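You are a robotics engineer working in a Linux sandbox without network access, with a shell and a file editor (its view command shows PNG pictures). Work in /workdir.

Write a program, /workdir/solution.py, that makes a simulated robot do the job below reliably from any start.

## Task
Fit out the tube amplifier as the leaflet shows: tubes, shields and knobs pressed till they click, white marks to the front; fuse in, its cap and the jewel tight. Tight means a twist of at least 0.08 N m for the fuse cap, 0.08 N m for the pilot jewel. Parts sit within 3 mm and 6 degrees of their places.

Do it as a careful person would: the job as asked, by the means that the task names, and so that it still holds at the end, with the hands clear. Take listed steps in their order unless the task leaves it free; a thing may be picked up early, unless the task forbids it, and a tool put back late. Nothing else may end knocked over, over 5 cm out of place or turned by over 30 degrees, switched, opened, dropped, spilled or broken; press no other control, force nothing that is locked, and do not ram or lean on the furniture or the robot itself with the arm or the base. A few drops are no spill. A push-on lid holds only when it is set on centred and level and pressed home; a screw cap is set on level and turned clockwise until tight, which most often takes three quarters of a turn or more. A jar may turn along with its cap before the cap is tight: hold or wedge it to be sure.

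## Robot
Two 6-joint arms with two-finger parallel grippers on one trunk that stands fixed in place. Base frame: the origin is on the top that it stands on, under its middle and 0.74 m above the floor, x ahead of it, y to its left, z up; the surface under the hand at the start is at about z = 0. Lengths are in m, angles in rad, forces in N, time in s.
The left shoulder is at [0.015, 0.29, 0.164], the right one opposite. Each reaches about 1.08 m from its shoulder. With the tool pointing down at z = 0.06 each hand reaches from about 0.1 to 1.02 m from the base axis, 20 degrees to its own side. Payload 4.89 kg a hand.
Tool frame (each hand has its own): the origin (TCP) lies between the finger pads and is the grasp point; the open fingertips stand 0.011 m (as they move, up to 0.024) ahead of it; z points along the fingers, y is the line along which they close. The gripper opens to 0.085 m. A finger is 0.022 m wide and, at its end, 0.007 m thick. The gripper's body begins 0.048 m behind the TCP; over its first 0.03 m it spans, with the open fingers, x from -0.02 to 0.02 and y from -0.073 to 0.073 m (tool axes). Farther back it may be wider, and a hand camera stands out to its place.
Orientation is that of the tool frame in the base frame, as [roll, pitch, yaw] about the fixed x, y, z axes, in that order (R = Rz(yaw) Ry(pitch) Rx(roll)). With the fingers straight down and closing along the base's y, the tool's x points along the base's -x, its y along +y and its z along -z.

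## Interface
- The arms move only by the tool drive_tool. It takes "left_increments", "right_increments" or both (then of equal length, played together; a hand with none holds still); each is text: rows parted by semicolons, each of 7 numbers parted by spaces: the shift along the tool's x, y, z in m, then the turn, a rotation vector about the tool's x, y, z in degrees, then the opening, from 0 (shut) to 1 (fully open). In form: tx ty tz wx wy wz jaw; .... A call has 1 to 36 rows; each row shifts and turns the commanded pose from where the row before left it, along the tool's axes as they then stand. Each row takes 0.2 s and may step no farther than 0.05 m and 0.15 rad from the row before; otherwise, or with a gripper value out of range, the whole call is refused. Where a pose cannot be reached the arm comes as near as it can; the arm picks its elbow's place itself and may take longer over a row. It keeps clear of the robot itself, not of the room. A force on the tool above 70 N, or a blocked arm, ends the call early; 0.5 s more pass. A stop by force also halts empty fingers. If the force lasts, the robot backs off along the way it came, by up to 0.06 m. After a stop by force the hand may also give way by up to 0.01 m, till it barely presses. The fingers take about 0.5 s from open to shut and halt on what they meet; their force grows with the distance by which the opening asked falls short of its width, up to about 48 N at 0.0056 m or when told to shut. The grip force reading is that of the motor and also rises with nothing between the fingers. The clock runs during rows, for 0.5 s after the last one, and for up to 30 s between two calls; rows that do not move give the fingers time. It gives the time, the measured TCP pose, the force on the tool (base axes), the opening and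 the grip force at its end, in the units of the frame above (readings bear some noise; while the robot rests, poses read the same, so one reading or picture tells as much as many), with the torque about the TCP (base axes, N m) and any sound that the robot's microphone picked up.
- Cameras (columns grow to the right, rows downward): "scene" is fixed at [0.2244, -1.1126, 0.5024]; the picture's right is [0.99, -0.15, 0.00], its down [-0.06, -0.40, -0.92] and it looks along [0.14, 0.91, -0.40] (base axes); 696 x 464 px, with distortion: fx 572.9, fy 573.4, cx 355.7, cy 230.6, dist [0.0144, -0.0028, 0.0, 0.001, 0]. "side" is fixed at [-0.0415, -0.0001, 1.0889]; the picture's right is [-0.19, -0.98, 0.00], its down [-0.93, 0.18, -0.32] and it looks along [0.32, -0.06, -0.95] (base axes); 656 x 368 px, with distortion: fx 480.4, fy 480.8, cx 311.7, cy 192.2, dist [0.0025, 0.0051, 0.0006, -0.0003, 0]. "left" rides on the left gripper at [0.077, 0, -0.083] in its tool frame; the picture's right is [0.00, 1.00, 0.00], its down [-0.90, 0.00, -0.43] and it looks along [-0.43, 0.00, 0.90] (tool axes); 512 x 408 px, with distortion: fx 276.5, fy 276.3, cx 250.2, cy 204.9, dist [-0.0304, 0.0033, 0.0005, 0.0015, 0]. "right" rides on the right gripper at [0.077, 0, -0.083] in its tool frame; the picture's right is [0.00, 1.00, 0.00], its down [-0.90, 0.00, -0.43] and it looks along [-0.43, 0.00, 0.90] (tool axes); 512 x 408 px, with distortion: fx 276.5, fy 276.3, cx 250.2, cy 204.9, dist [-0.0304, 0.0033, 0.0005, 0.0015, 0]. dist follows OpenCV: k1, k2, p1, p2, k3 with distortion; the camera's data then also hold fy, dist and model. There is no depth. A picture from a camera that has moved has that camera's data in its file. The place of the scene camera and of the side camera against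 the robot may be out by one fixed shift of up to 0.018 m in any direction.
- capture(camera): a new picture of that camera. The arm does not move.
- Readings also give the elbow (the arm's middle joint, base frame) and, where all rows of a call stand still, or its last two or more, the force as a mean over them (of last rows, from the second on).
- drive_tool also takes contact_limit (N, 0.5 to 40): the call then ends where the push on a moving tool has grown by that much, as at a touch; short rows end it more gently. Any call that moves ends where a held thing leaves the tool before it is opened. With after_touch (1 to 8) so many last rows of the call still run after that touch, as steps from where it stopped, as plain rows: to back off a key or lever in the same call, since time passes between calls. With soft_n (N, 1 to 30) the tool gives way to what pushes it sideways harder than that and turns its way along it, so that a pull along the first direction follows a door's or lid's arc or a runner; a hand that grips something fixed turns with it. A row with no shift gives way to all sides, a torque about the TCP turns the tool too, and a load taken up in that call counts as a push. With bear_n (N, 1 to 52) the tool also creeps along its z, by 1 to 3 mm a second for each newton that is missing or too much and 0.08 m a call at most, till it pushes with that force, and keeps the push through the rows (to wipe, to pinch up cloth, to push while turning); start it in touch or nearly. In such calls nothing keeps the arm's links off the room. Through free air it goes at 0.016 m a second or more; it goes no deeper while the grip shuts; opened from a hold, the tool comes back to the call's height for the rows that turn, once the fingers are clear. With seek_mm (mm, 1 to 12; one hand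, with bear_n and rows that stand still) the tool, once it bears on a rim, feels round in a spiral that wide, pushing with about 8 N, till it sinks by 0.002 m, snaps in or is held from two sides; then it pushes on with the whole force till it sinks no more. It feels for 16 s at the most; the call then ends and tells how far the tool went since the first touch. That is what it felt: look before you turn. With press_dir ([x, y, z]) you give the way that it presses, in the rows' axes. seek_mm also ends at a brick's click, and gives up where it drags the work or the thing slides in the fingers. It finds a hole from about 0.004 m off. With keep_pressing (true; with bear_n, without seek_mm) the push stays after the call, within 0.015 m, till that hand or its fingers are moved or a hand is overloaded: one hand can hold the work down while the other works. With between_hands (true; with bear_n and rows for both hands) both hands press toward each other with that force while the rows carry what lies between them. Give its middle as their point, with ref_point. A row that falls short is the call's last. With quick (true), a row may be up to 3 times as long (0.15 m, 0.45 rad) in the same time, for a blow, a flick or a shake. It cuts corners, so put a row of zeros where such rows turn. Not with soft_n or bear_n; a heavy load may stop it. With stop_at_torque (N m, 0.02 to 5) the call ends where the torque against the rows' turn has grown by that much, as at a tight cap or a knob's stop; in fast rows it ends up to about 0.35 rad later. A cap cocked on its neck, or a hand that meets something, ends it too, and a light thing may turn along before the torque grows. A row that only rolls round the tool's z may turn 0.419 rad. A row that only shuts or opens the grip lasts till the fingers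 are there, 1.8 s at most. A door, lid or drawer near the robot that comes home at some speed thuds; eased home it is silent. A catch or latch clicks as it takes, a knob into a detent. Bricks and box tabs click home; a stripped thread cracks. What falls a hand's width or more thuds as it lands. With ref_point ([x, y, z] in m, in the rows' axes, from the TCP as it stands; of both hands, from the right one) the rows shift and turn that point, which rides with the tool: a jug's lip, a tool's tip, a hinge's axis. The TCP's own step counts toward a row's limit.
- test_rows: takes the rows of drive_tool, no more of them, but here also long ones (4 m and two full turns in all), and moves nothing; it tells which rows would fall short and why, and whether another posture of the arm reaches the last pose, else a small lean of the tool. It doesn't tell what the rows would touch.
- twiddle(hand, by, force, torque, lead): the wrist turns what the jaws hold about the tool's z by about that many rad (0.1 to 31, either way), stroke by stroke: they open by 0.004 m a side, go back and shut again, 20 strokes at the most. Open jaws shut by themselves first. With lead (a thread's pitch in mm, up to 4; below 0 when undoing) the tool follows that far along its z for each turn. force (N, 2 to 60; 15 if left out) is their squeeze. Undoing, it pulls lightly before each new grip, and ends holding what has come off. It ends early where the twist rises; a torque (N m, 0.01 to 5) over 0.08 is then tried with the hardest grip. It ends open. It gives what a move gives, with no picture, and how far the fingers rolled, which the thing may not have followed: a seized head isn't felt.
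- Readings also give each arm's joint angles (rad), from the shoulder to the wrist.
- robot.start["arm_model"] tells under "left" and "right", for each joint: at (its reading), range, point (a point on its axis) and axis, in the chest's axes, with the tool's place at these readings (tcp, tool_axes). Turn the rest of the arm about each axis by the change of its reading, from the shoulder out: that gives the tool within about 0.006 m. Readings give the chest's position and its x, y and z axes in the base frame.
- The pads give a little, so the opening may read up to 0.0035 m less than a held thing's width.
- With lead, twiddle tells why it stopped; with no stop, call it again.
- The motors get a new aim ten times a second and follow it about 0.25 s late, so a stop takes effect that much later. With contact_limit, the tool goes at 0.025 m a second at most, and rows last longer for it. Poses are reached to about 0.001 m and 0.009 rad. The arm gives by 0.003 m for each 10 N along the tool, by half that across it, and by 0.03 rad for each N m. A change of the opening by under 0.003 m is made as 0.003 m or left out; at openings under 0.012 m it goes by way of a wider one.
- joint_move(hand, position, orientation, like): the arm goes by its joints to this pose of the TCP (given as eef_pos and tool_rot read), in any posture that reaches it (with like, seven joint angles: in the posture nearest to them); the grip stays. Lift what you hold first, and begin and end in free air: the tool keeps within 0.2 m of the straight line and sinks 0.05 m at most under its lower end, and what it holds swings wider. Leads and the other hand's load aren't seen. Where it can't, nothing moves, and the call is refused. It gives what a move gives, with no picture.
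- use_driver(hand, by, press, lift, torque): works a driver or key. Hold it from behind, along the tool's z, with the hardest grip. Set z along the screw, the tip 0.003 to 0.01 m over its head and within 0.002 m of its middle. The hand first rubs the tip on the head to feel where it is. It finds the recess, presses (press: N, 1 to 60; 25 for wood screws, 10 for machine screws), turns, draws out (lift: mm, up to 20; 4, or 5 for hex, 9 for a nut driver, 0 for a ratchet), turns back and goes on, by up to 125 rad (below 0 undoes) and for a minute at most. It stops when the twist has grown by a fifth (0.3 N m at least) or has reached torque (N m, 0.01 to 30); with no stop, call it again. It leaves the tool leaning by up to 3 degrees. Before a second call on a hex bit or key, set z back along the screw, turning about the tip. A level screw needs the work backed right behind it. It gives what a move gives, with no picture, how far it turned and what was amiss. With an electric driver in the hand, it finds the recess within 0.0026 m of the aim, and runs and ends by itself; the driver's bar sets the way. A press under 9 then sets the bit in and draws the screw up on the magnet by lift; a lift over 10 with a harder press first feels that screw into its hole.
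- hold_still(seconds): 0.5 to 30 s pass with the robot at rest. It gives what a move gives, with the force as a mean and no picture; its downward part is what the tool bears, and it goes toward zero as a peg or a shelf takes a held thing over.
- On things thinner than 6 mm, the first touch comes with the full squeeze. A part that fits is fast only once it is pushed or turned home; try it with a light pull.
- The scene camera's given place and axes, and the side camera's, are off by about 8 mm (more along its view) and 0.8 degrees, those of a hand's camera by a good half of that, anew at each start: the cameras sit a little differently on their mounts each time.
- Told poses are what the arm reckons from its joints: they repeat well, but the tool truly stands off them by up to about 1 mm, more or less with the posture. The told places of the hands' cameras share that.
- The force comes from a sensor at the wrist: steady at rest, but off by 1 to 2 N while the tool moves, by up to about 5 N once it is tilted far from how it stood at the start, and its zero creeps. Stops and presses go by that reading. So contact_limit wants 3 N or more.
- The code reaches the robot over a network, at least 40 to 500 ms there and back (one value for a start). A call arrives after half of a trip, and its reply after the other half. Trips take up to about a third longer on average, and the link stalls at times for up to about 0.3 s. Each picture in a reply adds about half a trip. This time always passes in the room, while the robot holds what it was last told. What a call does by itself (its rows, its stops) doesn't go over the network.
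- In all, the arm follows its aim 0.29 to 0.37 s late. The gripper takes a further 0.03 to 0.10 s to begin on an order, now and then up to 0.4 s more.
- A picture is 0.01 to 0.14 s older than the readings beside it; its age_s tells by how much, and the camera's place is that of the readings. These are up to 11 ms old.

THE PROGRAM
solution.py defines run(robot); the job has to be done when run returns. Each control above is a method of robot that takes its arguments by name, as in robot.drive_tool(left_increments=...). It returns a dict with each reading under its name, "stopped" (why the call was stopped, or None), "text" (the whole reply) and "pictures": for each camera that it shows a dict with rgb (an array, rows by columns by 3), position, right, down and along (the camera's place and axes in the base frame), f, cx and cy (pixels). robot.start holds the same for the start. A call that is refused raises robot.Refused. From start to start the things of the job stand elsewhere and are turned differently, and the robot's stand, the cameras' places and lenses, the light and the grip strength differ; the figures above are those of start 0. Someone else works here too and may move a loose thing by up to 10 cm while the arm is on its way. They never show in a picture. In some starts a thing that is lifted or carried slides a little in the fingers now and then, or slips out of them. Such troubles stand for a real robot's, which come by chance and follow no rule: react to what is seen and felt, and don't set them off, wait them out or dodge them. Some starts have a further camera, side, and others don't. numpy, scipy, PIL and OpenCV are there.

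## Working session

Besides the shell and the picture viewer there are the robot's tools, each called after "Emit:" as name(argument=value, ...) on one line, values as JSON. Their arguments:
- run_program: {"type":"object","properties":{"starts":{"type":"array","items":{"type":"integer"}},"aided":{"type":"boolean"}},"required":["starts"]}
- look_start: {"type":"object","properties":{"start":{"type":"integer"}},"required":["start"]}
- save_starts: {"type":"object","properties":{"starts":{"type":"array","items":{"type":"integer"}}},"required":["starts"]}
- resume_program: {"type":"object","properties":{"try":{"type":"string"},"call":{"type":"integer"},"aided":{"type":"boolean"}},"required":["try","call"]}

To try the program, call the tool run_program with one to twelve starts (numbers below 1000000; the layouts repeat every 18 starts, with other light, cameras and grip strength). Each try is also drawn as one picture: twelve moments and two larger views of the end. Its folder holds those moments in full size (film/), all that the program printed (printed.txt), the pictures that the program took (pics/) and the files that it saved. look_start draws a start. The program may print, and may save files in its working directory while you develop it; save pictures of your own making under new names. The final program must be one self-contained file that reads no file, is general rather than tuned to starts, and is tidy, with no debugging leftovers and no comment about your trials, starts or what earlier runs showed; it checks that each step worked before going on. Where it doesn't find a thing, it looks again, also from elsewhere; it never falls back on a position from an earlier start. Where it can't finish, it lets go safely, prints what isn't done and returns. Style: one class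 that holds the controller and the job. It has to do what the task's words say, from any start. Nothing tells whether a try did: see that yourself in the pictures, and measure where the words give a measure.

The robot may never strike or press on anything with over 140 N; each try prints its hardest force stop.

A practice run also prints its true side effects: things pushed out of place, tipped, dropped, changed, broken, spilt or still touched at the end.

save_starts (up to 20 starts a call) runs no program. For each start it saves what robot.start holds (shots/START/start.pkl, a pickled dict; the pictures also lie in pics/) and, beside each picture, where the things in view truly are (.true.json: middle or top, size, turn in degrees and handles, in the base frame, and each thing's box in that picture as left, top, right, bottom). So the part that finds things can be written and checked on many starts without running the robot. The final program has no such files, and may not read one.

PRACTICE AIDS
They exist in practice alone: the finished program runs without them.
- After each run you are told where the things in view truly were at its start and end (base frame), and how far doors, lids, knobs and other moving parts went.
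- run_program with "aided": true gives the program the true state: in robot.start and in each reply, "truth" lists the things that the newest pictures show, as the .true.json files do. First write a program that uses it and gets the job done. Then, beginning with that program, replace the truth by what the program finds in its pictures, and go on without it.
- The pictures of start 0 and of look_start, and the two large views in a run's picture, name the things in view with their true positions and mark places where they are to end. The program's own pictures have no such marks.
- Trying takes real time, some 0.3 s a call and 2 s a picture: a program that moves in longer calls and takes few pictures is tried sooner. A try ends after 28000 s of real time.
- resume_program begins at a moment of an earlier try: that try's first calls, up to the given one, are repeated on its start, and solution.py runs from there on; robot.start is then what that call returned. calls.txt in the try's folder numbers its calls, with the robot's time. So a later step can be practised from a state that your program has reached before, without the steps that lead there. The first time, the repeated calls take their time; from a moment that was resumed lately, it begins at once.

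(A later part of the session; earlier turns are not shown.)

```bash
cd /workdir; cat src/a_head.py src/b_motion.py src/c_space.py
```

```text
"""Fit out a tube amplifier: tubes, shields, fuse, fuse cap, pilot jewel and knobs.

Lengths are in metres, angles in degrees and forces in newtons. A hand's pose is a point, a yaw
and a tilt: at yaw 0 and tilt 0 the fingers point down and the camera is on the robot's side,
and a positive tilt lifts the camera over the fingers. The amplifier's own frame has its origin
under the middle of the chassis, x toward its back and y toward the tube racks.
"""
from functools import lru_cache
from itertools import chain, islice, product, takewhile
from types import SimpleNamespace as Record

import cv2
import numpy as np
from scipy.ndimage import maximum_filter1d, minimum_filter1d
from scipy.optimize import least_squares, linear_sum_assignment
from scipy.spatial.transform import Rotation

UP = np.array([0.0, 0.0, 1.0])

# The robot.
SIDES = {"left": 1, "right": -1}
SPAN = 0.085
PAD, GAP = 0.011, 0.0045
GIVE = 0.00043
LENS = np.array([0.077, 0.0, -0.083])
SIGHT = np.array([-0.43, 0.0, 0.903])
PLUMB_TILT = 25.4
UPPER_ARM, FOREARM, ARM_OFFSET, WRIST_LINK, WRIST_BACK = 0.425, 0.392, 0.134, 0.1, 0.242
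JOINT_RIM = np.array([(0, 0, -0.07)] + [(radius * np.cos(angle), radius * np.sin(angle), -depth)
                                        for angle in np.arange(8) * np.pi / 4
                                        for radius, depth in ((0.035, 0.068), (0.062, 0.045))])
SWING_RADIUS = 0.34
CRUISE, STANDOFF = 0.095, 0.07

# The amplifier and the board that it stands on.
MAT, DECK = 0.012, 0.066
BLOCKS = [  # x from, x to, y from, y to, top
    (-0.158, 0.162, -0.348, 0.348, MAT),
    (-0.080, 0.111, 0.212, 0.333, 0.028),
    (-0.130, -0.098, 0.217, 0.250, 0.026),
    (-0.095, 0.095, -0.170, 0.170, DECK),
    (0.026, 0.086, 0.104, 0.160, 0.122),
    (0.026, 0.086, -0.160, -0.104, 0.122),
    (0.040, 0.072, 0.098, 0.166, 0.128),
    (0.040, 0.072, -0.166, -0.098, 0.128),
]
PANEL = (-0.0901, -0.0338, 0.1255)  # the dark panel: x from, x to, half its length
DECK_RIM = (0.0946, 0.1693)  # half the width and length of the light deck
OCTALS = [(0.056, y) for y in (0.056, 0.0, -0.056)]
NOVALS = [(-0.002, y) for y in (0.056, 0.0, -0.056)]
SHAFTS = [(-0.060, y) for y in (0.093, 0.031, -0.031, -0.093)]
HOLDER, PILOT = (-0.008, 0.132), (-0.008, -0.132)
POSTS = (  # place, radius, top
    [(place, 0.018, 0.080) for place in OCTALS]
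    + [(place, 0.016, 0.085) for place in NOVALS]
    + [(place, 0.004, 0.080) for place in SHAFTS]
    + [(HOLDER, 0.009, 0.091), (PILOT, 0.005, 0.083)]
)

# The height map of the bench: its corner, its cell and its size in cells.
CORNER, CELL, CELLS = np.array([-0.1, -0.9]), 0.002, (500, 900)
UNSEEN, OWN_ROOM = 0.27, 0.15
EASEL_SLOPE = 1.9

# Where each hand looks for its parts: a point on the board, the distance, the yaw and the tilt.
LOOKOUTS = {
    "left": [((0.0, 0.27), 0.42, 0, 25), ((0.02, 0.27), 0.28, -70, -5),
             ((0.02, 0.27), 0.28, 40, -5), ((0.0, 0.27), 0.28, 0, 25),
             ((-0.05, 0.30), 0.32, -130, 15), ((0.1, 0.3), 0.4, 0, 50)],
    "right": [((0.05, -0.29), 0.42, 0, 25), ((0.12, -0.22), 0.48, 0, 55),
              ((0.0, -0.29), 0.3, 120, 15), ((0.07, -0.31), 0.3, 60, 10),
              ((0.0, -0.38), 0.34, 90, 30), ((0.12, -0.38), 0.34, 0, 20),
              ((-0.12, -0.25), 0.36, 150, 20), ((0.2, -0.15), 0.36, 30, 25)],
}
# Where it looks besides when one is missing, as for the left hand, and from which sides.
HIDEOUTS = [(0.19, 0.36), (0.18, 0.1), (0.18, -0.12), (-0.14, -0.12), (-0.14, 0.1), (-0.05, 0.45)]
HIDEOUT_VIEWS = [(0.34, 0, 25), (0.3, 60, 15), (0.3, -60, 15)]

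# The parts: radius, length and the width that the fingers meet; the fingertips' height over the
# foot in a straight and in a slanted grip; their places and the foot's height there; their holes
# in the racks. In mm, as heights and radii: their looks as shaded bands from foot to top, the two
# ends of a white mark, and a hole that tells the ends apart. Last, the scores from which a match
# counts as a find, and as a sure one.
DARK, LIGHT, RED, GREY, DIM, BENCH, MIRROR = range(7)
OCTAL_RACK = [(x, 0.305, 0.0145) for x in (-0.05, 0.015, 0.08)]
NOVAL_RACK = [(x, 0.235, MAT) for x in (-0.05, 0.015, 0.08)]
KINDS = {
    "rectifier": Record(
        radius=0.0165, length=0.076, width=0.029, grips=(0.042, 0.042),
        places=OCTALS[:1], home=0.067, rack=OCTAL_RACK,
        bands=[(16, 16, 33, 16, RED), (33, 14, 41, 14, MIRROR), (41, 14, 65, 14, GREY),
               (65, 14, 72, 12.2, GREY), (72, 12.2, 77.6, 6.2, GREY)],
        mark=(18, 16.5, 28, 16.5), hole=None, scores=(0.5, 0.85)),
    "power tube": Record(
        radius=0.0165, length=0.092, width=0.030, grips=(0.058, 0.058),
        places=OCTALS[1:], home=0.067, rack=OCTAL_RACK,
        bands=[(16, 16, 33, 16, DARK), (33, 15, 41, 15, MIRROR), (41, 15, 80, 15, GREY),
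               (80, 15, 87.5, 13, GREY), (87.5, 13, 93.5, 6.6, GREY)],
        mark=(18, 16.5, 28, 16.5), hole=None, scores=(0.5, 0.85)),
    "preamp tube": Record(
        radius=0.0105, length=0.056, width=0.021, grips=(0.026, 0.026),
        places=NOVALS, home=0.068, rack=NOVAL_RACK,
        bands=[(14, 10, 49, 10, GREY), (49, 10, 54, 8.7, GREY), (54, 8.7, 58, 4.4, GREY)],
        mark=None, hole=None, scores=(0.5, 0.85)),
    "shield": Record(
        radius=0.015, length=0.055, width=0.030, grips=(0.032, 0.020),
        places=NOVALS[::-1], home=0.074, rack=[],
        bands=[(0, 15, 54, 15, MIRROR), (54, 15, 56, 4.8, LIGHT), (56, 4.8, 56.1, 0, DIM)],
        mark=None, hole=(55, 4.8), scores=(0.65, 0.85)),
    "fuse": Record(
        radius=0.003, length=0.032, width=0.0065, grips=(0.021, 0.021),
        places=[HOLDER], home=0.074, rack=[(-0.115, 0.235, MAT)],
        bands=[(12, 3.2, 31.9, 3.2, MIRROR), (31.9, 3.2, 32, 0, GREY)],
        mark=None, hole=None, scores=(0.5, 0.85)),
    "fuse cap": Record(
        radius=0.0105, length=0.025, width=0.021, grips=(0.008, 0.003),
        places=[HOLDER], home=0.087, rack=[],
        bands=[(0, 10.5, 25, 10.5, DARK)],
        mark=None, hole=(0, 6.5), scores=(0.45, 1.0)),
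    "jewel": Record(
        radius=0.0105, length=0.022, width=0.021, grips=(0.004, 0.0025),
        places=[PILOT], home=0.071, rack=[],
        bands=[(-0.1, 0, 0, 6.8, DIM), (0, 6.8, 0.1, 10.5, LIGHT), (0.1, 10.5, 13, 11.7, MIRROR),
               (13, 8.3, 17.5, 7.3, RED), (17.5, 7.3, 20.5, 4.6, RED), (20.5, 4.6, 22, 0, RED)],
        mark=None, hole=None, scores=(0.62, 0.9)),
    "knob": Record(
        radius=0.014, length=0.019, width=0.021, grips=(0.005, 0.005),
        places=SHAFTS, home=0.0695, rack=[],
        bands=[(0, 14, 3, 14, DARK), (3, 10.5, 19, 9.8, GREY)],
        mark=(19, 1.5, 19, 9), hole=None, scores=(0.6, 0.66)),
}
KNOB_SAG = 11  # how far the axis of a lying knob slopes down from its skirt
SCREWED = ("fuse cap", "jewel")
SNUG, TIGHT, SEATED = 0.06, 0.11, 0.25  # twists, in N m
LYING_SHADES = {MIRROR: GREY, LIGHT: MIRROR, DIM: MIRROR}


def spin(angle):
    """The turn about the vertical."""
    return Rotation.from_euler("z", angle, degrees=True).as_matrix()


def frame(yaw, tilt):
    """The tool's axes, as columns."""
    turn = Rotation.from_euler("ZY", [yaw, tilt], degrees=True).as_matrix()
    return turn * [-1, 1, -1]


def wrap(angle):
    return (angle + 180) % 360 - 180


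def bearing(vector):
    return np.degrees(np.arctan2(vector[1], vector[0]))


def level(angle):
    """The level unit vector with this bearing."""
    return spin(angle)[:, 0]


def pose(point, yaw=0.0, tilt=0.0):
    return Record(point=np.array(point, float), yaw=float(yaw), tilt=float(tilt))


def shifted(start, shift, turn=0.0):
    return pose(start.point + shift, start.yaw + turn, start.tilt)


def fingertip(opening):
    """How far the fingertips stand ahead of the TCP."""
    return np.sqrt(0.0575**2 - (opening / 2 - 0.0055) ** 2) - 0.033


def hand_boxes(opening):
    """The hand as boxes in the tool's frame, each a low and a high corner."""
    half, tip = opening / 2, fingertip(opening)
    widest = np.interp(opening, [0, 0.034, SPAN], [0.063, 0.069, 0.073])
    finger = [
        ((-0.011, half, tip - 0.007), (0.011, half + 0.007, tip)),
        ((-0.011, half, tip - 0.040), (0.011, half + 0.0135, tip - 0.007)),
        ((-0.015, half, -0.060), (0.015, min(half + 0.029, widest), tip - 0.040)),
    ]
    boxes = finger + [((a[0], -b[1], a[2]), (b[0], -a[1], b[2])) for a, b in finger]
    return boxes + [
        ((-0.019, 0.006 - widest, -0.060), (0.019, widest - 0.006, -0.048)),
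        ((-0.019, -widest, -0.104), (0.019, widest, -0.060)),
        ((-0.0375, -0.0375, -0.150), (0.0375, 0.0375, -0.100)),
        ((0.030, -0.013, -0.116), (0.099, 0.013, -0.083)),
        ((-0.057, -0.020, -0.124), (-0.035, 0.020, -0.087)),
    ]


@lru_cache(maxsize=64)
def hand_cloud(opening):
    """Points on the hand's surface, in the tool's frame."""
    cloud = []
    for low, high in hand_boxes(opening):
        ticks = [np.linspace(a, b, int(np.ceil((b - a) / 0.005)) + 1) for a, b in zip(low, high)]
        points = np.stack(np.meshgrid(*ticks), -1).reshape(-1, 3)
        cloud.append(points[((points == low) | (points == high)).any(1)])
    return np.concatenate(cloud)


def sample(image, pixels, outside=0.0):
    """The image's values at these pixels (column, row), of any leading shape."""
    flat = np.asarray(pixels, np.float32).reshape(-1, 2)
    padded = np.zeros((-(-len(flat) // 512) * 512, 2), np.float32)
    padded[: len(flat)] = flat
    values = cv2.remap(image, padded.reshape(-1, 512, 2), None, cv2.INTER_LINEAR,
                       borderValue=(outside,) * 4)
    values = values.reshape((-1,) + image.shape[2:])[: len(flat)]
    return values.reshape(np.shape(pixels)[:-1] + image.shape[2:])


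def ramp(value, low, high):
    """0 at low, 1 at high and in a straight line between them."""
    return np.clip((value - low) / (high - low), 0, 1)


def disc(radius):
    """A round kernel of this radius in cells."""
    size = 2 * int(round(radius)) + 1
    return cv2.getStructuringElement(cv2.MORPH_ELLIPSE, (size, size))


class Fitter:
    """The controller of the two arms, and the job."""

    def __init__(self, robot):
        self.robot = robot
        self.readings = dict(robot.start)
        self.sounds = ""
        chest = np.array(robot.start["chest position"])
        self.bases = {hand: chest + robot.start["arm_model"][hand]["point"][0] for hand in SIDES}
        self.aims = {hand: self.measured(hand) for hand in SIDES}
        self.jaws = {hand: min(self.opening(hand), SPAN) for hand in SIDES}
        self.held = {hand: None for hand in SIDES}
        self.mounts = {hand: np.zeros(6) for hand in SIDES}
        self.palettes = {hand: {} for hand in SIDES}
        self.amp = None
        self.clutter = np.full(CELLS, UNSEEN, np.float32)
        self.clutter[: int((OWN_ROOM - CORNER[0]) / CELL)] = 0.0
        self.parts = []
        self.mishaps = 0

    # ---- Readings and moves

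    def note(self, reply):
        """Keep a reply's readings and sounds."""
        self.readings.update(reply)
        self.sounds += "".join(line for line in reply["text"].splitlines() if "heard" in line)
        return reply

    def measured(self, hand):
        axes = Rotation.from_euler("xyz", self.readings[hand + "_tool_rot"]).as_matrix()
        return np.array(self.readings[hand + "_eef_pos"], float), axes

    def opening(self, hand):
        return self.readings[hand + "_opening"]

    def force(self, hand):
        return np.array(self.readings[hand + "_contact_force"], float)

    def where(self, hand):
        """The pose that the hand was last told."""
        point, axes = self.aims[hand]
        yaw = bearing(axes[:, 1]) - 90
        return pose(point, yaw, np.degrees(np.arctan2(-axes[:, 2] @ level(yaw), -axes[2, 2])))

    def rows(self, hand, poses, step=0.04, turn=8.0):
        """The rows through these poses, each with the aim that it leaves."""
        point, axes = self.aims[hand]
        rows = []
        for goal in poses:
            shift = goal.point - point
            twist = Rotation.from_matrix(axes.T @ frame(goal.yaw, goal.tilt)).as_rotvec()
            need = max(np.linalg.norm(shift) / step, np.degrees(np.linalg.norm(twist)) / turn)
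            count = max(int(np.ceil(need - 1e-6)), 0 if rows else 1)
            for _ in range(count):
                row = [*axes.T @ shift / count, *np.degrees(twist) / count]
                point = point + shift / count
                axes = axes @ Rotation.from_rotvec(twist / count).as_matrix()
                rows.append((row, (point, axes)))
        return rows

    def script(self, hand, rows):
        jaw = min(self.jaws[hand] / SPAN, 1.0)
        text = "; ".join(" ".join(f"{value:.6f}" for value in (*row, jaw)) for row, _ in rows)
        return {hand + "_increments": text}

    def play(self, hand, rows, **options):
        """Run rows; return why they were stopped, if they were."""
        for first in range(0, len(rows), 36):
            batch = rows[first : first + 36]
            reply = self.note(self.robot.drive_tool(**self.script(hand, batch), **options))
            self.aims[hand] = batch[-1][1]
            point, axes = self.measured(hand)
            lag = Rotation.from_matrix(axes.T @ self.aims[hand][1]).magnitude()
            astray = np.linalg.norm(point - self.aims[hand][0]) > 0.003 or lag > 0.03
            if reply["stopped"] or astray:
                self.aims[hand] = point, axes
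            if "bear_n" in options and not reply["stopped"]:
                self.aims[hand] = point - GIVE * self.force(hand)[2] * UP, axes
            if reply["stopped"]:
                return reply["stopped"]
        return None

    def pause(self, hand, count=2, jaw=None, **options):
        """Stand still, perhaps while the fingers move or the tool bears on something."""
        if jaw is not None:
            self.jaws[hand] = jaw
        return self.play(hand, [([0.0] * 6, self.aims[hand])] * count, **options)

    def move(self, hand, poses, step=0.04):
        """Go through free air, and make sure that the hand gets there."""
        for _ in range(3):
            rows = self.rows(hand, poses, step)
            stopped = self.play(hand, rows + [([0.0] * 6, rows[-1][1])])
            if stopped:
                raise RuntimeError(f"a move was stopped: {stopped}")
            miss = np.linalg.norm(self.measured(hand)[0] - poses[-1].point)
            if miss < 0.003:
                return
            poses = poses[-1:]
        raise RuntimeError("a pose is out of reach")

    def rise(self, hand, height, step=0.04):
        self.move(hand, [shifted(self.where(hand), height * UP)], step)

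    def posture(self, hand, goal):
        """The arm's pan and wrist roll at a pose, and its underside; None if it is beyond it."""
        axes = frame(goal.yaw, goal.tilt)
        wrist = goal.point - WRIST_BACK * axes[:, 2]
        out = wrist - self.bases[hand]
        radius = np.hypot(*out[:2])
        if radius < ARM_OFFSET + 0.05:
            return None
        pan = bearing(out) + SIDES[hand] * np.degrees(np.arcsin(ARM_OFFSET / radius))
        ahead, aside = spin(pan).T[:2]
        link = np.cross(aside, axes[:, 2])
        link /= np.linalg.norm(link)
        span = out + WRIST_LINK * link + SIDES[hand] * ARM_OFFSET * aside
        stretch = np.linalg.norm(span)
        roll = np.degrees(np.arctan2(-np.cross(link, axes[:, 0]) @ axes[:, 2], link @ axes[:, 0]))
        if not 0.14 < stretch < UPPER_ARM + FOREARM - 0.015 or abs(roll) > 168:
            return None
        bend = np.arccos((FOREARM**2 + stretch**2 - UPPER_ARM**2) / (2 * FOREARM * stretch))
        slope = np.arctan2(span[2], span @ ahead) - bend
        along = np.cos(slope) * ahead + np.sin(slope) * UP
        forearm = span - np.outer([0, 0.08, 0.16, FOREARM], along)
        inner = out + WRIST_LINK * link
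        joints = self.bases[hand] + np.vstack([out, inner, (inner + span) / 2, forearm])
        shoulder = self.bases[hand] - SIDES[hand] * ARM_OFFSET * aside
        spine = [self.bases[hand] * [1, 1, 0], self.bases[hand], shoulder,
                 joints[-1] + shoulder - self.bases[hand]]
        return Record(pan=pan, roll=roll, spine=np.array(spine),
                      underside=(joints[:, None] + JOINT_RIM).reshape(-1, 3))

    def cramped(self, hand, goal):
        """Whether the hand at a pose, or over it, is close to its own arm's column and shoulder."""
        for lift in (0.0, 0.05, 0.1):
            posture = self.posture(hand, shifted(goal, lift * UP))
            if posture is None:
                return True
            spine = np.linspace(posture.spine[:-1], posture.spine[1:], 16).reshape(-1, 1, 3)
            cloud = hand_cloud(SPAN)[::9] @ frame(goal.yaw, goal.tilt).T + goal.point + lift * UP
            if np.linalg.norm(cloud - spine, axis=-1).min() < 0.1:
                return True
        return False

    def route(self, hand, goal, jaw):
        """Poses up, out from the arm's base, round it, in and down to the goal; or None."""
        base = self.bases[hand]
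        ends = []
        for end in (self.where(hand), goal):
            posture = self.posture(hand, end)
            if posture is None and end is goal:
                return None
            out = end.point - base
            heading = bearing(out)
            near = heading if posture is None else posture.pan + posture.roll
            yaw = near + wrap(end.yaw - near)
            ends.append(np.array([np.hypot(*out[:2]), heading, end.point[2], yaw, end.tilt]))
        stages = ends
        if np.abs(ends[1] - ends[0])[[1, 3, 4]].max() > 30:
            wide = [np.r_[max(end[0], SWING_RADIUS), end[1:]] for end in ends]
            stages = [ends[0], *wide, ends[1]]
        states = [stages[0]]
        for start, end in zip(stages, stages[1:]):
            count = int(np.ceil(np.linalg.norm((end - start) / [0.036, 4.5, 0.036, 8, 8])))
            states += list(np.linspace(start, end, count + 1)[1:])
        poses = [pose((base + radius * level(heading)) * [1, 1, 0] + z * UP, yaw, tilt)
                 for radius, heading, z, yaw, tilt in states]
        if any(self.posture(hand, step) is None for step in poses[len(poses) // 2 :]):
            return None
        cloud = self.outline(hand, jaw)[::3]
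        ground = np.maximum(self.obstacles(0.014) + 0.02, CRUISE)
        lifts = [max(-self.headroom(hand, step, cloud, ground), 0) for step in poses]
        heights = maximum_filter1d([step.point[2] + lift for step, lift in zip(poses, lifts)], 7)
        climb = np.maximum.accumulate
        heights = np.minimum(climb(heights), climb(heights[::-1])[::-1])
        for step, height in zip(poses, heights):
            step.point[2] = height
        return poses + [goal]

    def in_reach(self, hand, poses, then=()):
        """Whether the robot finds a route in reach, and these poses after it."""
        if poses is None:
            return False
        aims = [aim for _, aim in self.rows(hand, [*poses, *then], step=0.03)]
        middle = aims[10:-16]
        aims = aims[:10] + middle[:: len(middle) // 10 + 1] + aims[10:][-16:]
        rows = []
        for (point, axes), aim in zip([self.aims[hand]] + aims, aims):
            turn = Rotation.from_matrix(axes.T @ aim[1]).as_rotvec(degrees=True)
            rows.append(([*axes.T @ (aim[0] - point), *turn], aim))
        try:
            verdict = self.robot.test_rows(**self.script(hand, rows))["text"]
        except self.robot.Refused:
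            return False
        return "every row is in reach" in verdict

    def travel(self, hand, goal, jaw=None):
        """Go to a pose over everything on the bench; return False if there is no way to it."""
        jaw = self.jaws[hand] if jaw is None else jaw
        poses = self.route(hand, goal, jaw)
        if not self.in_reach(hand, poses):
            return False
        if jaw != self.jaws[hand]:
            self.move(hand, poses[:1])
            self.jaws[hand] = jaw
        self.move(hand, poses)
        return True

    def go(self, hand, goal, jaw=None):
        if not self.travel(hand, goal, jaw):
            raise RuntimeError("there is no way to a pose")

    def feel(self, hand, goal):
        """Go on gently toward a pose; return whether something was touched on the way."""
        rows = self.rows(hand, [goal], step=0.003)
        return self.play(hand, rows + [([0.0] * 6, rows[-1][1])], contact_limit=4) is not None

    def park(self, hand):
        """Take a hand out of the other's way."""
        spot = np.array([0.45, 0.62 * SIDES[hand], 0.40])
        if np.linalg.norm(self.where(hand).point - spot) < 0.02:
            return
        if not self.travel(hand, pose(spot)):
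            here = self.where(hand)
            self.move(hand, [pose([*here.point[:2], spot[2]], here.yaw, here.tilt), pose(spot)])

    def use(self, hand):
        """Make room for this hand."""
        for other in SIDES:
            if other != hand:
                self.park(other)

    # ---- Free space

    def on_amp(self, points, amp=None):
        """Points of the amplifier's frame in the base frame."""
        x, y, yaw = self.amp if amp is None else amp
        return np.asarray(points) @ spin(yaw).T + [x, y, 0.0]

    @staticmethod
    def height_at(ground, points):
        cells = np.clip(np.rint((points[..., :2] - CORNER) / CELL), 0, np.array(CELLS) - 1)
        return ground[cells[..., 0].astype(int), cells[..., 1].astype(int)]

    @staticmethod
    def raise_patch(ground, corners, top):
        """Raise the map to this height within the hull of these points."""
        cells = np.rint((corners[:, 1::-1] - CORNER[::-1]) / CELL * 16).astype(np.int32)
        patch = np.zeros(CELLS, np.uint8)
        cv2.fillConvexPoly(patch, cv2.convexHull(cells), 1, shift=4)
        ground[(patch > 0) & (ground < top)] = top

    @staticmethod
    def shell(foot, axis, radius, length):
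        """Points round the two ends of a cylinder."""
        across = np.linalg.svd(np.reshape(axis, (1, 3)))[2][1:]
        angles = np.linspace(0, 2 * np.pi, 24, endpoint=False)
        ring = radius * np.c_[np.cos(angles), np.sin(angles)] @ across
        return np.concatenate([foot + ring, foot + length * np.asarray(axis) + ring])

    def body(self, part):
        return self.shell(part.foot, part.axis, part.kind.radius, part.kind.length)

    def fixtures(self):
        """The height map of the bare amplifier and its board."""
        ground = np.zeros(CELLS, np.float32)
        if self.amp is not None:
            for x0, x1, y0, y1, top in BLOCKS:
                self.raise_patch(ground, self.on_amp(list(product((x0, x1), (y0, y1), [0]))), top)
            for place, radius, top in POSTS:
                self.raise_patch(ground, self.shell(self.on_amp([*place, 0]), UP, radius, 0), top)
        return ground

    def ground(self, without=None):
        """The height map of the amplifier, its board and the parts."""
        ground = self.fixtures()
        aloft = [hold.part for hold in self.held.values() if hold is not None]
        for part in self.parts:
            if all(part is not other for other in aloft + [without]):
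                body = self.body(part)
                self.raise_patch(ground, body, body[:, 2].max())
        return ground

    def surroundings(self):
        """The clutter map, in which the leaflet's easel behind the board leans back."""
        if self.amp is None:
            return self.clutter
        x = CORNER[0] + CELL * np.arange(CELLS[0], dtype=np.float32)[:, None]
        tall = (self.clutter > 0.08) & (x > self.amp[0] + 0.1)
        foot = minimum_filter1d(np.where(tall, x, np.inf).min(0), int(0.08 / CELL))
        lean = 0.016 + EASEL_SLOPE * np.maximum(x - foot, 0)
        return np.where(x >= foot, np.minimum(self.clutter, lean), self.clutter).astype(np.float32)

    def obstacles(self, margin, without=None):
        """The height map of everything on the bench, widened by a margin."""
        ground = np.maximum(self.ground(without), self.surroundings())
        return cv2.dilate(ground, disc(margin / CELL))

    def outline(self, hand, jaw):
        """Points on the hand and on what it holds, in the tool's frame."""
        hold = self.held[hand]
        if hold is None:
            return hand_cloud(jaw)
        kind = hold.part.kind
        body = self.shell(hold.foot, hold.axis, kind.radius, kind.length)
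        return np.concatenate([hand_cloud(hold.width), body])

    def headroom(self, hand, goal, cloud, ground):
        """How far the hand and the arm at this pose, and so on their way down, stay over a map."""
        points = cloud @ frame(goal.yaw, goal.tilt).T + goal.point
        posture = self.posture(hand, goal)
        if posture is not None:
            points = np.concatenate([points, posture.underside])
        return (points[:, 2] - self.height_at(ground, points)).min()
```

```bash
cd /workdir; cat src/d_amp.py src/e_parts.py
```

```text
    # ---- Cameras and the amplifier

    def look(self, hand):
        """Take a picture with a hand's camera."""
        picture = self.note(self.robot.capture(camera=hand))["pictures"][hand]
        return self.view_of(hand, picture)

    def view_of(self, hand, picture):
        axes = np.array([picture["right"], picture["down"], picture["along"]], float).T
        view = Record(
            hand=hand,
            rgb=cv2.GaussianBlur(np.asarray(picture["rgb"], np.float32), (0, 0), 0.6),
            place=np.array(picture["position"], float),
            axes=Rotation.from_matrix(axes).as_matrix(),
            focus=np.array([picture["f"], picture.get("fy", picture["f"])]),
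            middle=np.array([picture["cx"], picture["cy"]]),
            dist=picture.get("dist", [0.0] * 5),
        )
        view.grey = view.rgb.mean(2)
        view.open = self.unhidden(view, None)
        view.clear = self.unhidden(view, self.held[hand])
        view.shades = None
        return view

    def eye(self, view, mount=None):
        """The camera's place and axes, with the error of its mount taken out."""
        mount = self.mounts[view.hand] if mount is None else mount
        turn = Rotation.from_rotvec(mount[3:]).as_matrix()
        return view.place + view.axes @ mount[:3], view.axes @ turn

    def project(self, view, points, mount=None):
        place, axes = self.eye(view, mount)
        local = (np.asarray(points) - place) @ axes
        depth = np.maximum(local[..., 2], 0.005)
        x, y = local[..., 0] / depth, local[..., 1] / depth
        k1, k2, p1, p2 = view.dist[:4]
        square = np.minimum(x * x + y * y, 3.0)
        gain = 1 + k1 * square + k2 * square**2
        bent = [x * gain + 2 * p1 * x * y + p2 * (square + 2 * x * x),
                y * gain + 2 * p2 * x * y + p1 * (square + 2 * y * y)]
        return np.stack(bent, -1) * view.focus + view.middle

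    def unhidden(self, view, hold):
        """The share of each pixel that the hand and what it holds leave free."""
        point, axes = self.measured(view.hand)
        shapes = [np.array(list(product(*zip(low, high))))
                  for low, high in hand_boxes(self.opening(view.hand))[:8]]
        if hold is not None:
            kind = hold.part.kind
            shapes.append(self.shell(hold.foot, hold.axis, kind.radius, kind.length))
        hidden = np.zeros(view.grey.shape, np.uint8)
        for shape in shapes:
            shape[:, 2] = np.maximum(shape[:, 2], -0.085)
            pixels = np.clip(self.project(view, shape @ axes.T + point), -2000, 2000)
            cv2.fillConvexPoly(hidden, cv2.convexHull(pixels.astype(np.int32)), 1)
        calibrated = self.mounts[view.hand].any()
        return 1 - cv2.dilate(hidden, disc(4 if calibrated else 18)).astype(np.float32)

    def view_from(self, hand, target, distance, yaw, tilt):
        """A picture of the target from this far away, or None if the hand cannot get there."""
        goal = pose(target - frame(yaw, tilt) @ (LENS + distance * SIGHT), yaw, tilt)
        jaw = SPAN if self.held[hand] is None else 0.0
        if self.cramped(hand, goal):
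            return None
        if self.headroom(hand, goal, self.outline(hand, jaw), self.obstacles(0.01)) < 0.015:
            return None
        return self.look(hand) if self.travel(hand, goal, jaw) else None

    def unobstructed(self, eye, points, ground):
        """Which points can be seen from a place, past all that stands on the bench."""
        rays = eye - points
        probes = points + np.linspace(0.004, 0.11, 28)[:, None, None] * rays / rays[:, 2:]
        return (probes[..., 2] > self.height_at(ground, probes)).all(0)

    def in_sight(self, view, points, ground):
        """Which points a picture shows, past the hand as well."""
        past_hand = sample(view.clear, self.project(view, points)) > 0.99
        return past_hand & self.unobstructed(self.eye(view)[0], points, ground)

    def spot_amp(self, view):
        """A rough place and turn of the amplifier in one picture, and how well it matches."""
        pitch, reach, half = 0.004, 120, 55
        ticks = np.arange(-reach, reach + 1) * pitch
        middle = self.eye(view)[0]
        grid = np.stack([*np.meshgrid(ticks + middle[0], ticks + middle[1], indexing="ij"),
                         np.full((len(ticks),) * 2, DECK)], -1)
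        pixels = self.project(view, grid)
        seen = sample(view.open, pixels)
        grey = sample(view.grey, pixels)
        grey = np.where(seen > 0.99, grey, np.median(grey[seen > 0.99])).astype(np.float32)
        x, y = np.meshgrid(*[np.arange(-half, half + 1) * pitch] * 2, indexing="ij")
        pattern = np.where((abs(x) < 0.095) & (abs(y) < 0.17), 1.0, -0.5)
        pattern[(x > PANEL[0]) & (x < PANEL[1]) & (abs(y) < PANEL[2])] = -1.0
        pattern[(x > 0.02) & (x < 0.095) & (abs(y) > 0.1) & (abs(y) < 0.17)] = -1.0
        pattern[(abs(x) > 0.12) | (abs(y) > 0.2)] = 0.0
        best = (-1.0, None)
        for yaw in range(-45, 46, 3):
            turn = cv2.getRotationMatrix2D((half, half), yaw, 1.0)
            turned = cv2.warpAffine(pattern.astype(np.float32), turn, pattern.shape)
            scores = cv2.matchTemplate(grey, turned, cv2.TM_CCOEFF_NORMED)
            row, column = np.unravel_index(scores.argmax(), scores.shape)
            if scores[row, column] > best[0]:
                best = scores[row, column], np.array([*grid[row + half, column + half, :2], yaw])
        return best

    @staticmethod
    def deck_edges():
        """Points on the deck's dark-to-light edges, and the way to the light side at each."""
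        (x0, x1, y1), (x, y) = PANEL, DECK_RIM
        lines = [((x0, -y1), (x0, y1), (-1, 0)), ((x1, -y1), (x1, y1), (1, 0)),
                 ((x0, -y1), (x1, -y1), (0, -1)), ((x0, y1), (x1, y1), (0, 1)),
                 ((-x, -y), (-x, y), (1, 0)), ((x, -0.095), (x, 0.095), (-1, 0)),
                 ((-x, -y), (0.02, -y), (0, 1)), ((-x, y), (0.02, y), (0, -1))]
        points, ways = [], []
        for start, end, way in lines:
            length = np.linalg.norm(np.subtract(end, start))
            for along in np.arange(0.009, length - 0.008, 0.004) / length:
                points.append([*np.add(start, along * np.subtract(end, start)), DECK])
                ways.append([*way, 0.0])
        return np.array(points), np.array(ways)

    def match_edges(self, view, ground, slack, window):
        """The deck's edges in a picture: points of the model, their pixels and normals there."""
        points, ways = self.deck_edges()
        seen = self.in_sight(view, self.on_amp(points), ground)
        points, ways = points[seen], ways[seen]
        if len(points) < 30:
            return points[:0], np.zeros((0, 2)), np.zeros((0, 2))
        pixels = self.project(view, self.on_amp(points))
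        along = self.project(view, self.on_amp(points + 0.001 * np.cross(ways, UP))) - pixels
        normals = along[:, ::-1] * [1, -1] / np.linalg.norm(along, axis=1, keepdims=True)
        light = self.project(view, self.on_amp(points + 0.001 * ways)) - pixels
        normals *= np.sign((normals * light).sum(1, keepdims=True))

        def contrast(at, gap):
            bright = sample(view.grey, at + gap * normals)
            dark = sample(view.grey, at - gap * normals)
            return (bright - dark) / (bright + dark + 10), bright - dark

        shifts = np.array(list(product(range(-slack, slack + 1), repeat=2)))
        fits = np.clip(contrast(pixels + shifts[:, None], 1.5)[0], -0.3, 0.3).mean(1)
        pixels = pixels + shifts[fits.argmax()]
        offsets = np.arange(-window, window + 0.1, 0.25)
        steep = contrast(pixels + offsets[:, None, None] * normals, 1.0)[1]
        peak = np.clip(steep.argmax(0), 2, len(offsets) - 3)
        before, top, after = (steep[peak + k, np.arange(len(peak))] for k in (-2, 0, 2))
        fine = 0.25 * (after - before) / np.maximum(2 * top - before - after, 1e-3)
        pixels = pixels + (offsets[peak] + np.clip(fine, -0.5, 0.5))[:, None] * normals
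        good = (contrast(pixels, 2.0)[0] > 0.12) & (peak == steep.argmax(0))
        return points[good], pixels[good], normals[good]

    def fit_amp(self, views, slack, with_mount=False):
        """Fit the amplifier's place, and perhaps the camera's mount, to the deck's edges."""
        hand = views[0].hand
        before = self.amp, self.mounts[hand]
        scale = np.array([0.001, 0.001, 0.3] + [0.001] * 3 + [0.004] * 3)
        for reach, window in ((slack, 5), (2, 3), (0, 2)):
            ground = cv2.dilate(self.ground(), disc(1))
            matches = [self.match_edges(view, ground, reach, window) for view in views]
            start = np.r_[self.amp, self.mounts[hand]]

            def unpack(change):
                state = start + scale * np.r_[change, np.zeros(9 - len(change))]
                return state[:3], state[3:]

            def misses(change):
                amp, mount = unpack(change)
                gaps = []
                for view, (points, pixels, normals) in zip(views, matches):
                    expected = self.project(view, self.on_amp(points, amp), mount)
                    gaps.append(((expected - pixels) * normals).sum(1))
                return np.concatenate(gaps + [0.1 * change])

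            unchanged = np.zeros(9 if with_mount else 3)
            fit = least_squares(misses, unchanged, loss="soft_l1", f_scale=0.4)
            self.amp, self.mounts[hand] = unpack(fit.x)
        close = np.abs(fit.fun[: -len(fit.x)]) < 1.0
        matched = np.concatenate([match[0] for match in matches])
        sideways = np.isin(np.abs(matched[:, 1]), (PANEL[2], DECK_RIM[1]))
        fewest = min((close & sideways).sum() / 8, (close & ~sideways).sum() / 30)
        if fewest < len(views) or close.mean() < 0.7:
            self.amp, self.mounts[hand] = before
            return False
        return True

    def find_amp(self, hand):
        """Look down on the bench from one place after another until the amplifier is found."""
        for x, y in ((0.34, 0.0), (0.34, 0.2), (0.34, -0.2), (0.5, 0.0), (0.34, 0.4), (0.34, -0.4)):
            view = self.view_from(hand, np.array([x, y, 0.0]), 0.54, 0, PLUMB_TILT)
            if view is not None:
                score, self.amp = self.spot_amp(view)
                if score > 0.45 and self.fit_amp([view], 6):
                    self.chart(view)
                    return
                self.amp = None
        raise RuntimeError("the amplifier was not found")

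    def track_amp(self, hand, view):
        """Follow the amplifier in a picture, or from farther away if it has been moved."""
        if not self.fit_amp([view], 4):
            view = self.view_from(hand, self.on_amp([-0.015, 0, DECK]), 0.38, self.amp[2], 20)
            if view is None or not self.fit_amp([view], 20):
                self.find_amp(hand)
        for part in self.parts:
            if part.place is not None:
                part.foot = self.on_amp([*part.place, part.kind.home])

    def calibrate(self, hand):
        """Find the error of a camera's mount from pictures of the deck taken from all round."""
        views, target = [], self.on_amp([-0.015, 0, DECK])
        for yaw, tilt, distance in ((75, 10, 0.24), (0, 25, 0.30), (-75, 10, 0.24), (0, -5, 0.21),
                                    (40, 25, 0.22), (-40, 0, 0.22)):
            view = self.view_from(hand, target, distance, self.amp[2] + yaw, tilt)
            if view is not None:
                views.append(view)
                if len(views) >= 4 and self.fit_amp(views, 20, with_mount=True):
                    return
        raise RuntimeError(f"the {hand} camera could not be calibrated")

    # ---- The loose parts

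    def palette(self, view):
        """The colours of the mat, the table and the deck as this camera sees them."""
        x, y = np.meshgrid(np.arange(-0.24, 0.24, 0.008), np.arange(-0.46, 0.46, 0.008))
        ground = cv2.dilate(self.ground(), disc(2))
        palette = self.palettes[view.hand]
        for name, height, share in (("mat", MAT, 50), ("table", 0.0, 50), ("deck", DECK, 70)):
            points = self.on_amp(np.stack([x, y, np.full_like(x, height)], -1).reshape(-1, 3))
            points = points[abs(self.height_at(ground, points) - height) < 0.001]
            seen = self.in_sight(view, points, ground)
            colours = sample(view.rgb, self.project(view, points))[seen]
            if name in palette:
                colours = colours[np.log(colours / palette[name] + 0.01).std(1) < 0.1]
            if len(colours) > (250 if name in palette else 0):
                palette[name] = np.percentile(colours, share, axis=0)
        return palette

    def shades(self, view):
        """How well each pixel agrees with each shade and, last, with the bare bench: -1 to 1."""
        if view.shades is None:
            palette = self.palette(view)
            white = palette["deck"] * [0.92, 1.0, 1.18]

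            def tint(rgb):
                logs = np.log(rgb / white + 0.04)
                return logs - logs.mean(-1, keepdims=True)

            tints = tint(view.rgb)
            bench = np.zeros_like(view.grey)
            for name, dimmest in (("mat", 0.2), ("table", 0.25)):
                own = tint(palette[name])
                strength = tints @ own / (own @ own)
                lit = ramp(view.grey / palette[name].mean(), dimmest, dimmest + 0.15)
                bench = np.maximum(bench, ramp(strength, 0.3, 0.6) * lit)
            view.vivid = strength > 1.65
            red = ramp(tints[..., 0] - tints[..., 1], 0.55, 0.85)
            red = cv2.morphologyEx(red.astype(np.float32), cv2.MORPH_CLOSE, disc(2))
            bench = bench * (1 - red)
            grey = (1 - bench) * (1 - red)
            glow = view.grey / white.mean()
            view.bench = bench.astype(np.float32)
            shares = [grey * ramp(glow, 0.65, 0.45), grey * ramp(glow, 0.25, 0.45), red, grey,
                      ramp(glow, 0.55, 0.35), bench - red, 0.5 - red]
            known = view.open * self.unblocked(view)
            view.known = known
            view.shades = [((2 * share - 1) * known).astype(np.float32) for share in shares]
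        return view.shades

    def unblocked(self, view):
        """1 for the pixels that the amplifier and the parts on it do not fill."""
        shapes = [self.on_amp(list(product((x0, x1), (y0, y1), (MAT, top))))
                  for x0, x1, y0, y1, top in BLOCKS if top >= DECK]
        shapes += [self.body(part) for part in self.parts if part.place is not None]
        mask = np.ones(view.grey.shape, np.uint8)
        for shape in shapes:
            pixels = np.clip(self.project(view, shape), -3000, 3000).astype(np.int32)
            cv2.fillConvexPoly(mask, cv2.convexHull(pixels), 0)
        return cv2.erode(mask, disc(1))

    def sketch(self, view, part):
        """How a part would look: a patch's corner, and in it each shade's and a border's share."""
        rings = self.shell(np.zeros(3), part.axis, 1.0, 0)[:24]
        eye = (self.eye(view)[0] - part.foot) @ part.axis * 1000
        lying = abs(part.axis[2]) < 0.5
        layers = []
        far_first = sorted(part.kind.bands, key=lambda band: -abs(band[0] + band[2] - 2 * eye))
        for low, inner, high, outer, shade in far_first:
            points = np.vstack([low * part.axis + inner * rings, high * part.axis + outer * rings])
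            shade = LYING_SHADES.get(shade, shade) if lying else shade
            layers.append((self.project(view, part.foot + points / 1000), shade))
        pixels = np.concatenate([layer[0] for layer in layers])
        corner = np.floor(pixels.min(0)) - 5
        size = np.ceil(pixels.max(0) - corner).astype(int) + 6
        if size.max() > 300:
            return None
        labels = np.full(size[::-1] * 3, 255, np.uint8)
        for outline, shade in layers:
            fine = np.rint(((outline - corner) * 3 + 1) * 16).astype(np.int32)
            cv2.fillConvexPoly(labels, cv2.convexHull(fine), shade, shift=4)
        labels[(labels == 255) & (cv2.erode(labels, disc(12)) < 255)] = BENCH
        shares = {shade: cv2.resize(np.float32(labels == shade), tuple(size),
                                    interpolation=cv2.INTER_AREA)
                  for shade in range(MIRROR + 1) if (labels == shade).any()}
        if RED in shares:
            shares[RED] *= 3
        inside = sum(share.sum() for shade, share in shares.items() if shade < BENCH)
        return corner, {shade: share * (0.4 / share.sum() if shade == BENCH else 0.6 / inside)
                        for shade, share in shares.items()}

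    def match(self, views, part, reach):
        """The part, shifted by up to this much to where it fits the pictures best, and scored."""
        ticks = np.linspace(-reach, reach, 21)
        shifts = np.stack([*np.meshgrid(ticks, ticks), np.zeros((21, 21))], -1)
        middle = part.foot + part.axis * part.kind.length * 0.6
        total, weight = np.zeros((21, 21)), 0.0
        for view in views:
            drawn = self.sketch(view, part)
            if drawn is None:
                continue
            corner, shares = drawn
            moves = self.project(view, middle + shifts) - self.project(view, middle)
            margin = int(np.abs(moves).max()) + 2
            rows, columns = shares[BENCH].shape
            window = np.float32([[1, 0, margin - corner[0]], [0, 1, margin - corner[1]]])
            size = (columns + 2 * margin, rows + 2 * margin)
            shades = self.shades(view)
            known = cv2.warpAffine(view.known, window, size)[margin:-margin, margin:-margin]
            seen = sum((known * share).sum() for shade, share in shares.items() if shade != MIRROR)
            if seen > 0.5:
                scores = sum(cv2.matchTemplate(cv2.warpAffine(shades[shade], window, size), share,
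                                               cv2.TM_CCORR) for shade, share in shares.items())
                total += sample(scores, moves + margin)
                weight += seen
        best = np.unravel_index(total.argmax(), total.shape)
        found = Record(**vars(part))
        found.foot = part.foot + shifts[best]
        found.score = total[best] / max(weight, np.clip(len(views) / 2, 0.9, 2))
        return found

    @staticmethod
    def resting(name, middle, axis, floor):
        """A part that rests on this floor with its middle over this point."""
        kind = KINDS[name]
        lift = kind.radius + axis[2] * kind.length / 2 if abs(axis[2]) < 0.5 else kind.length / 2
        foot = np.array([*middle[:2], floor + lift]) - axis * kind.length / 2
        return Record(name=name, kind=kind, foot=foot, axis=axis, mark=None, score=0.0,
                      place=None, racked=False, sure=False, done=False, tried=[], first_x=middle[0])

    @staticmethod
    def middle(part):
        return part.foot + part.axis * part.kind.length / 2

    def refine(self, views, part, reach):
        """Fit a part's place, and its heading if it lies, more and more finely."""
        part = self.match(views, part, reach)
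        for turn, reach in ((8, 0.004), (4, 0.002), (2, 0.002)):
            tries = [part]
            if abs(part.axis[2]) < 0.5:
                for sign in (-1, 1):
                    tries.append(Record(**vars(part)))
                    tries[-1].axis = spin(sign * turn) @ part.axis
                    tries[-1].foot = self.middle(part) - tries[-1].axis * part.kind.length / 2
            fits = [self.match(views, guess, reach) for guess in tries]
            part = max(fits, key=lambda fit: fit.score)
        return part

    def seeds(self, view):
        """Rays through the blobs of a picture that are as thick as a part."""
        self.shades(view)
        blobs = np.uint8((view.bench < 0.5) & (view.known > 0.5))
        blobs = cv2.morphologyEx(blobs, cv2.MORPH_CLOSE, disc(1))
        place, axes = self.eye(view)
        pixel = place[2] / view.focus[0]
        _, gaps, sizes, _ = cv2.connectedComponentsWithStats(1 - blobs, connectivity=4)
        blobs[sizes[gaps, cv2.CC_STAT_AREA] < (0.016 / pixel) ** 2] = 1
        depth = cv2.GaussianBlur(cv2.distanceTransform(blobs, cv2.DIST_L2, 5), (0, 0), 1.0) * pixel
        peaks = depth == cv2.dilate(depth, disc(0.012 / pixel))
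        peaks &= (depth > 0.005) & (depth < 0.022)
        centres = cv2.connectedComponentsWithStats(cv2.dilate(np.uint8(peaks), disc(2)))[3][1:]
        return np.c_[(centres - view.middle) / view.focus, np.ones(len(centres))] @ axes.T

    def in_bounds(self, point):
        """Whether a point is near the board, and not in the foot of one of the arms."""
        x, y, _ = (point - self.on_amp([0, 0, 0])) @ spin(self.amp[2])
        gap = min(np.linalg.norm((point - base)[:2]) for base in self.bases.values())
        return abs(x) < 0.36 and abs(y) < 0.53 and gap > 0.115

    def guesses(self, eye, ray, names, floors):
        """Each way in which a part of these kinds might rest where a ray meets the bench."""

        def meet(height):
            return eye + ray * (height - eye[2]) / ray[2]

        floor = float(self.height_at(floors, meet(0.022)))
        if floor > MAT + 0.001 or ray[2] > -0.3 or not self.in_bounds(meet(0.022)):
            return []
        guesses = []
        for name in names:
            kind = KINDS[name]
            sag = np.radians(KNOB_SAG if name == "knob" else 0)
            axes = [UP, -UP] if name in ("jewel", "knob") else [UP]
            axes += [np.cos(sag) * level(angle) - np.sin(sag) * UP
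                     for angle in range(0, 180 if kind.hole else 360, 20)]
            if name == "knob" and "fuse cap" in names:
                axes = [UP]  # a knob on its side could pass for the cap
            for axis in axes:
                height = kind.length * (1.0 if name == "shield" else 0.6)
                height = kind.radius if abs(axis[2]) < 0.5 else height
                guesses.append(self.resting(name, meet(floor + height), axis, floor))
        return guesses

    def best_fits(self, views, first, guesses):
        """The best of these guesses, sifted in the first picture and fitted to them all."""
        fits = [self.match([first], guess, 0.008 + guess.kind.length / 6) for guess in guesses]
        fits.sort(key=lambda fit: -fit.score - 0.1 * abs(fit.axis[2]))
        fits = [fit for fit in fits[:8] if fit.score > 0.35]
        fits = sorted((self.match(views, fit, 0.008) for fit in fits), key=lambda fit: -fit.score)
        return [self.refine(views, fit, 0.004) for fit in fits[:3]]

    def detect(self, views, names):
        """What the pictures show on the bench that may be parts of these kinds."""
        floors = self.fixtures()
        tried, found = [], []
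        for view in sorted(views, key=lambda view: view.place[2]):
            for ray in self.seeds(view):
                guesses = self.guesses(self.eye(view)[0], ray, names, floors)
                if not guesses:
                    continue
                spot = self.middle(guesses[0])
                if sum(np.linalg.norm(spot - other) < 0.012 for other in tried) < 2:
                    fits = self.best_fits(views, view, guesses)
                    tried += [spot] * (1 + any(fit.score > 0.7 for fit in fits))
                    found += fits
        return [part for part in found if self.in_bounds(self.middle(part))]

    def detect_racked(self, views, names):
        """What the pictures show in the racks that may be parts of these kinds."""
        found = []
        for name in names:
            for hole in KINDS[name].rack:
                part = self.refine(views, self.resting(name, self.on_amp(hole), UP, hole[2]), 0.003)
                part.racked, part.score = True, part.score + 0.2
                found.append(part)
        return found

    def centred(self, view, foot):
        """An octal tube's foot, moved sideways to midway between the outlines of its base."""
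        across = np.cross(UP, self.eye(view)[0] - foot)
        across /= np.linalg.norm(across)
        radii = np.arange(0.0125, 0.0205, 0.0001)
        heights = np.linspace(0.026, 0.032, 6)[:, None, None] * UP
        edges = []
        for way in (across, -across):
            pixels = self.project(view, foot + heights + radii[:, None] * way)
            green = sample(view.rgb, pixels).mean(0)[:, 1]
            steps = green[10:] - green[:-10]
            weights = np.maximum(steps - 0.7 * steps.max(), 0) + 1e-9
            edges.append(np.average(radii[5:-5], weights=weights))
        return foot + across * (edges[0] - edges[1]) / 2

    def read_mark(self, view, part):
        """The bearing of an upright part's white mark and how well it stands out in a picture."""
        low, inner, high, outer = np.array(part.kind.mark) / 1000
        foot = self.centred(view, part.foot) if inner == outer else part.foot
        angles = np.radians(np.arange(360.0))
        out = np.c_[np.cos(angles), np.sin(angles), np.zeros(360)]
        along = np.linspace(0, 1, 8)[:, None, None]
        line = foot + (low + along * (high - low)) * UP + (inner + along * (outer - inner)) * out
        across = np.arange(-16, 17) * 0.0002
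        pixels = self.project(view, line + across[:, None, None, None] * np.cross(UP, out))
        white = sample(view.rgb.min(2), pixels).mean(1)
        core = (white[8:-14] + white[11:-11] + white[14:-8]) / 3
        flanks = np.maximum(white[1:-21], white[21:-1])
        rays = self.eye(view)[0] - line[4]
        facing = (rays * out).sum(1) / np.linalg.norm(rays, axis=1)
        seen = sample(view.open, pixels[16]).min(0) > 0.99
        seen &= facing > (0.25 if inner == outer else -1)
        central = 1 - 0.1 * (across[11:-11, None] / 0.001) ** 2
        strength = seen * central * (core - flanks) / (core + flanks + 20)
        best = np.unravel_index(strength.argmax(), strength.shape)
        offsets = wrap(np.arange(360.0) - best[1])
        weights = np.maximum(strength - 0.85 * strength[best], 0).sum(0) * (abs(offsets) < 20)
        return best[1] + offsets @ weights / max(weights.sum(), 1e-9), strength[best]

    def read_end(self, view, part):
        """How much the end that faces the camera speaks for a part's axis, and not its reverse."""
        toward = np.sign((self.eye(view)[0] - self.middle(part)) @ part.axis)
        centre = self.middle(part) + toward * part.axis * part.kind.length / 2
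        ring = self.shell(np.zeros(3), part.axis, 1.0, 0)[:24]
        height, radius = np.array(part.kind.hole) / 1000
        circles = [self.project(view, centre + (radius + gap) * ring) for gap in (-0.0014, 0.0014)]
        shifts = np.array(list(product(np.arange(-7, 7.1, 0.5), repeat=2)))[:, None]
        inside, outside = (np.log(sample(view.rgb, pixels + shifts) + 8) for pixels in circles)
        steps = outside - inside
        mean = steps.mean(1, keepdims=True)
        steps = (steps * mean).sum(2) / np.maximum(np.linalg.norm(mean, axis=2), 1e-6)
        hole = np.percentile(steps, 15, axis=1).max()
        if height == 0:
            return toward * (0.15 - hole)
        self.shades(view)
        mirrored = sample(view.bench, self.project(view, centre + 0.010 * ring)).mean()
        return toward * (hole + mirrored - 0.6)
```

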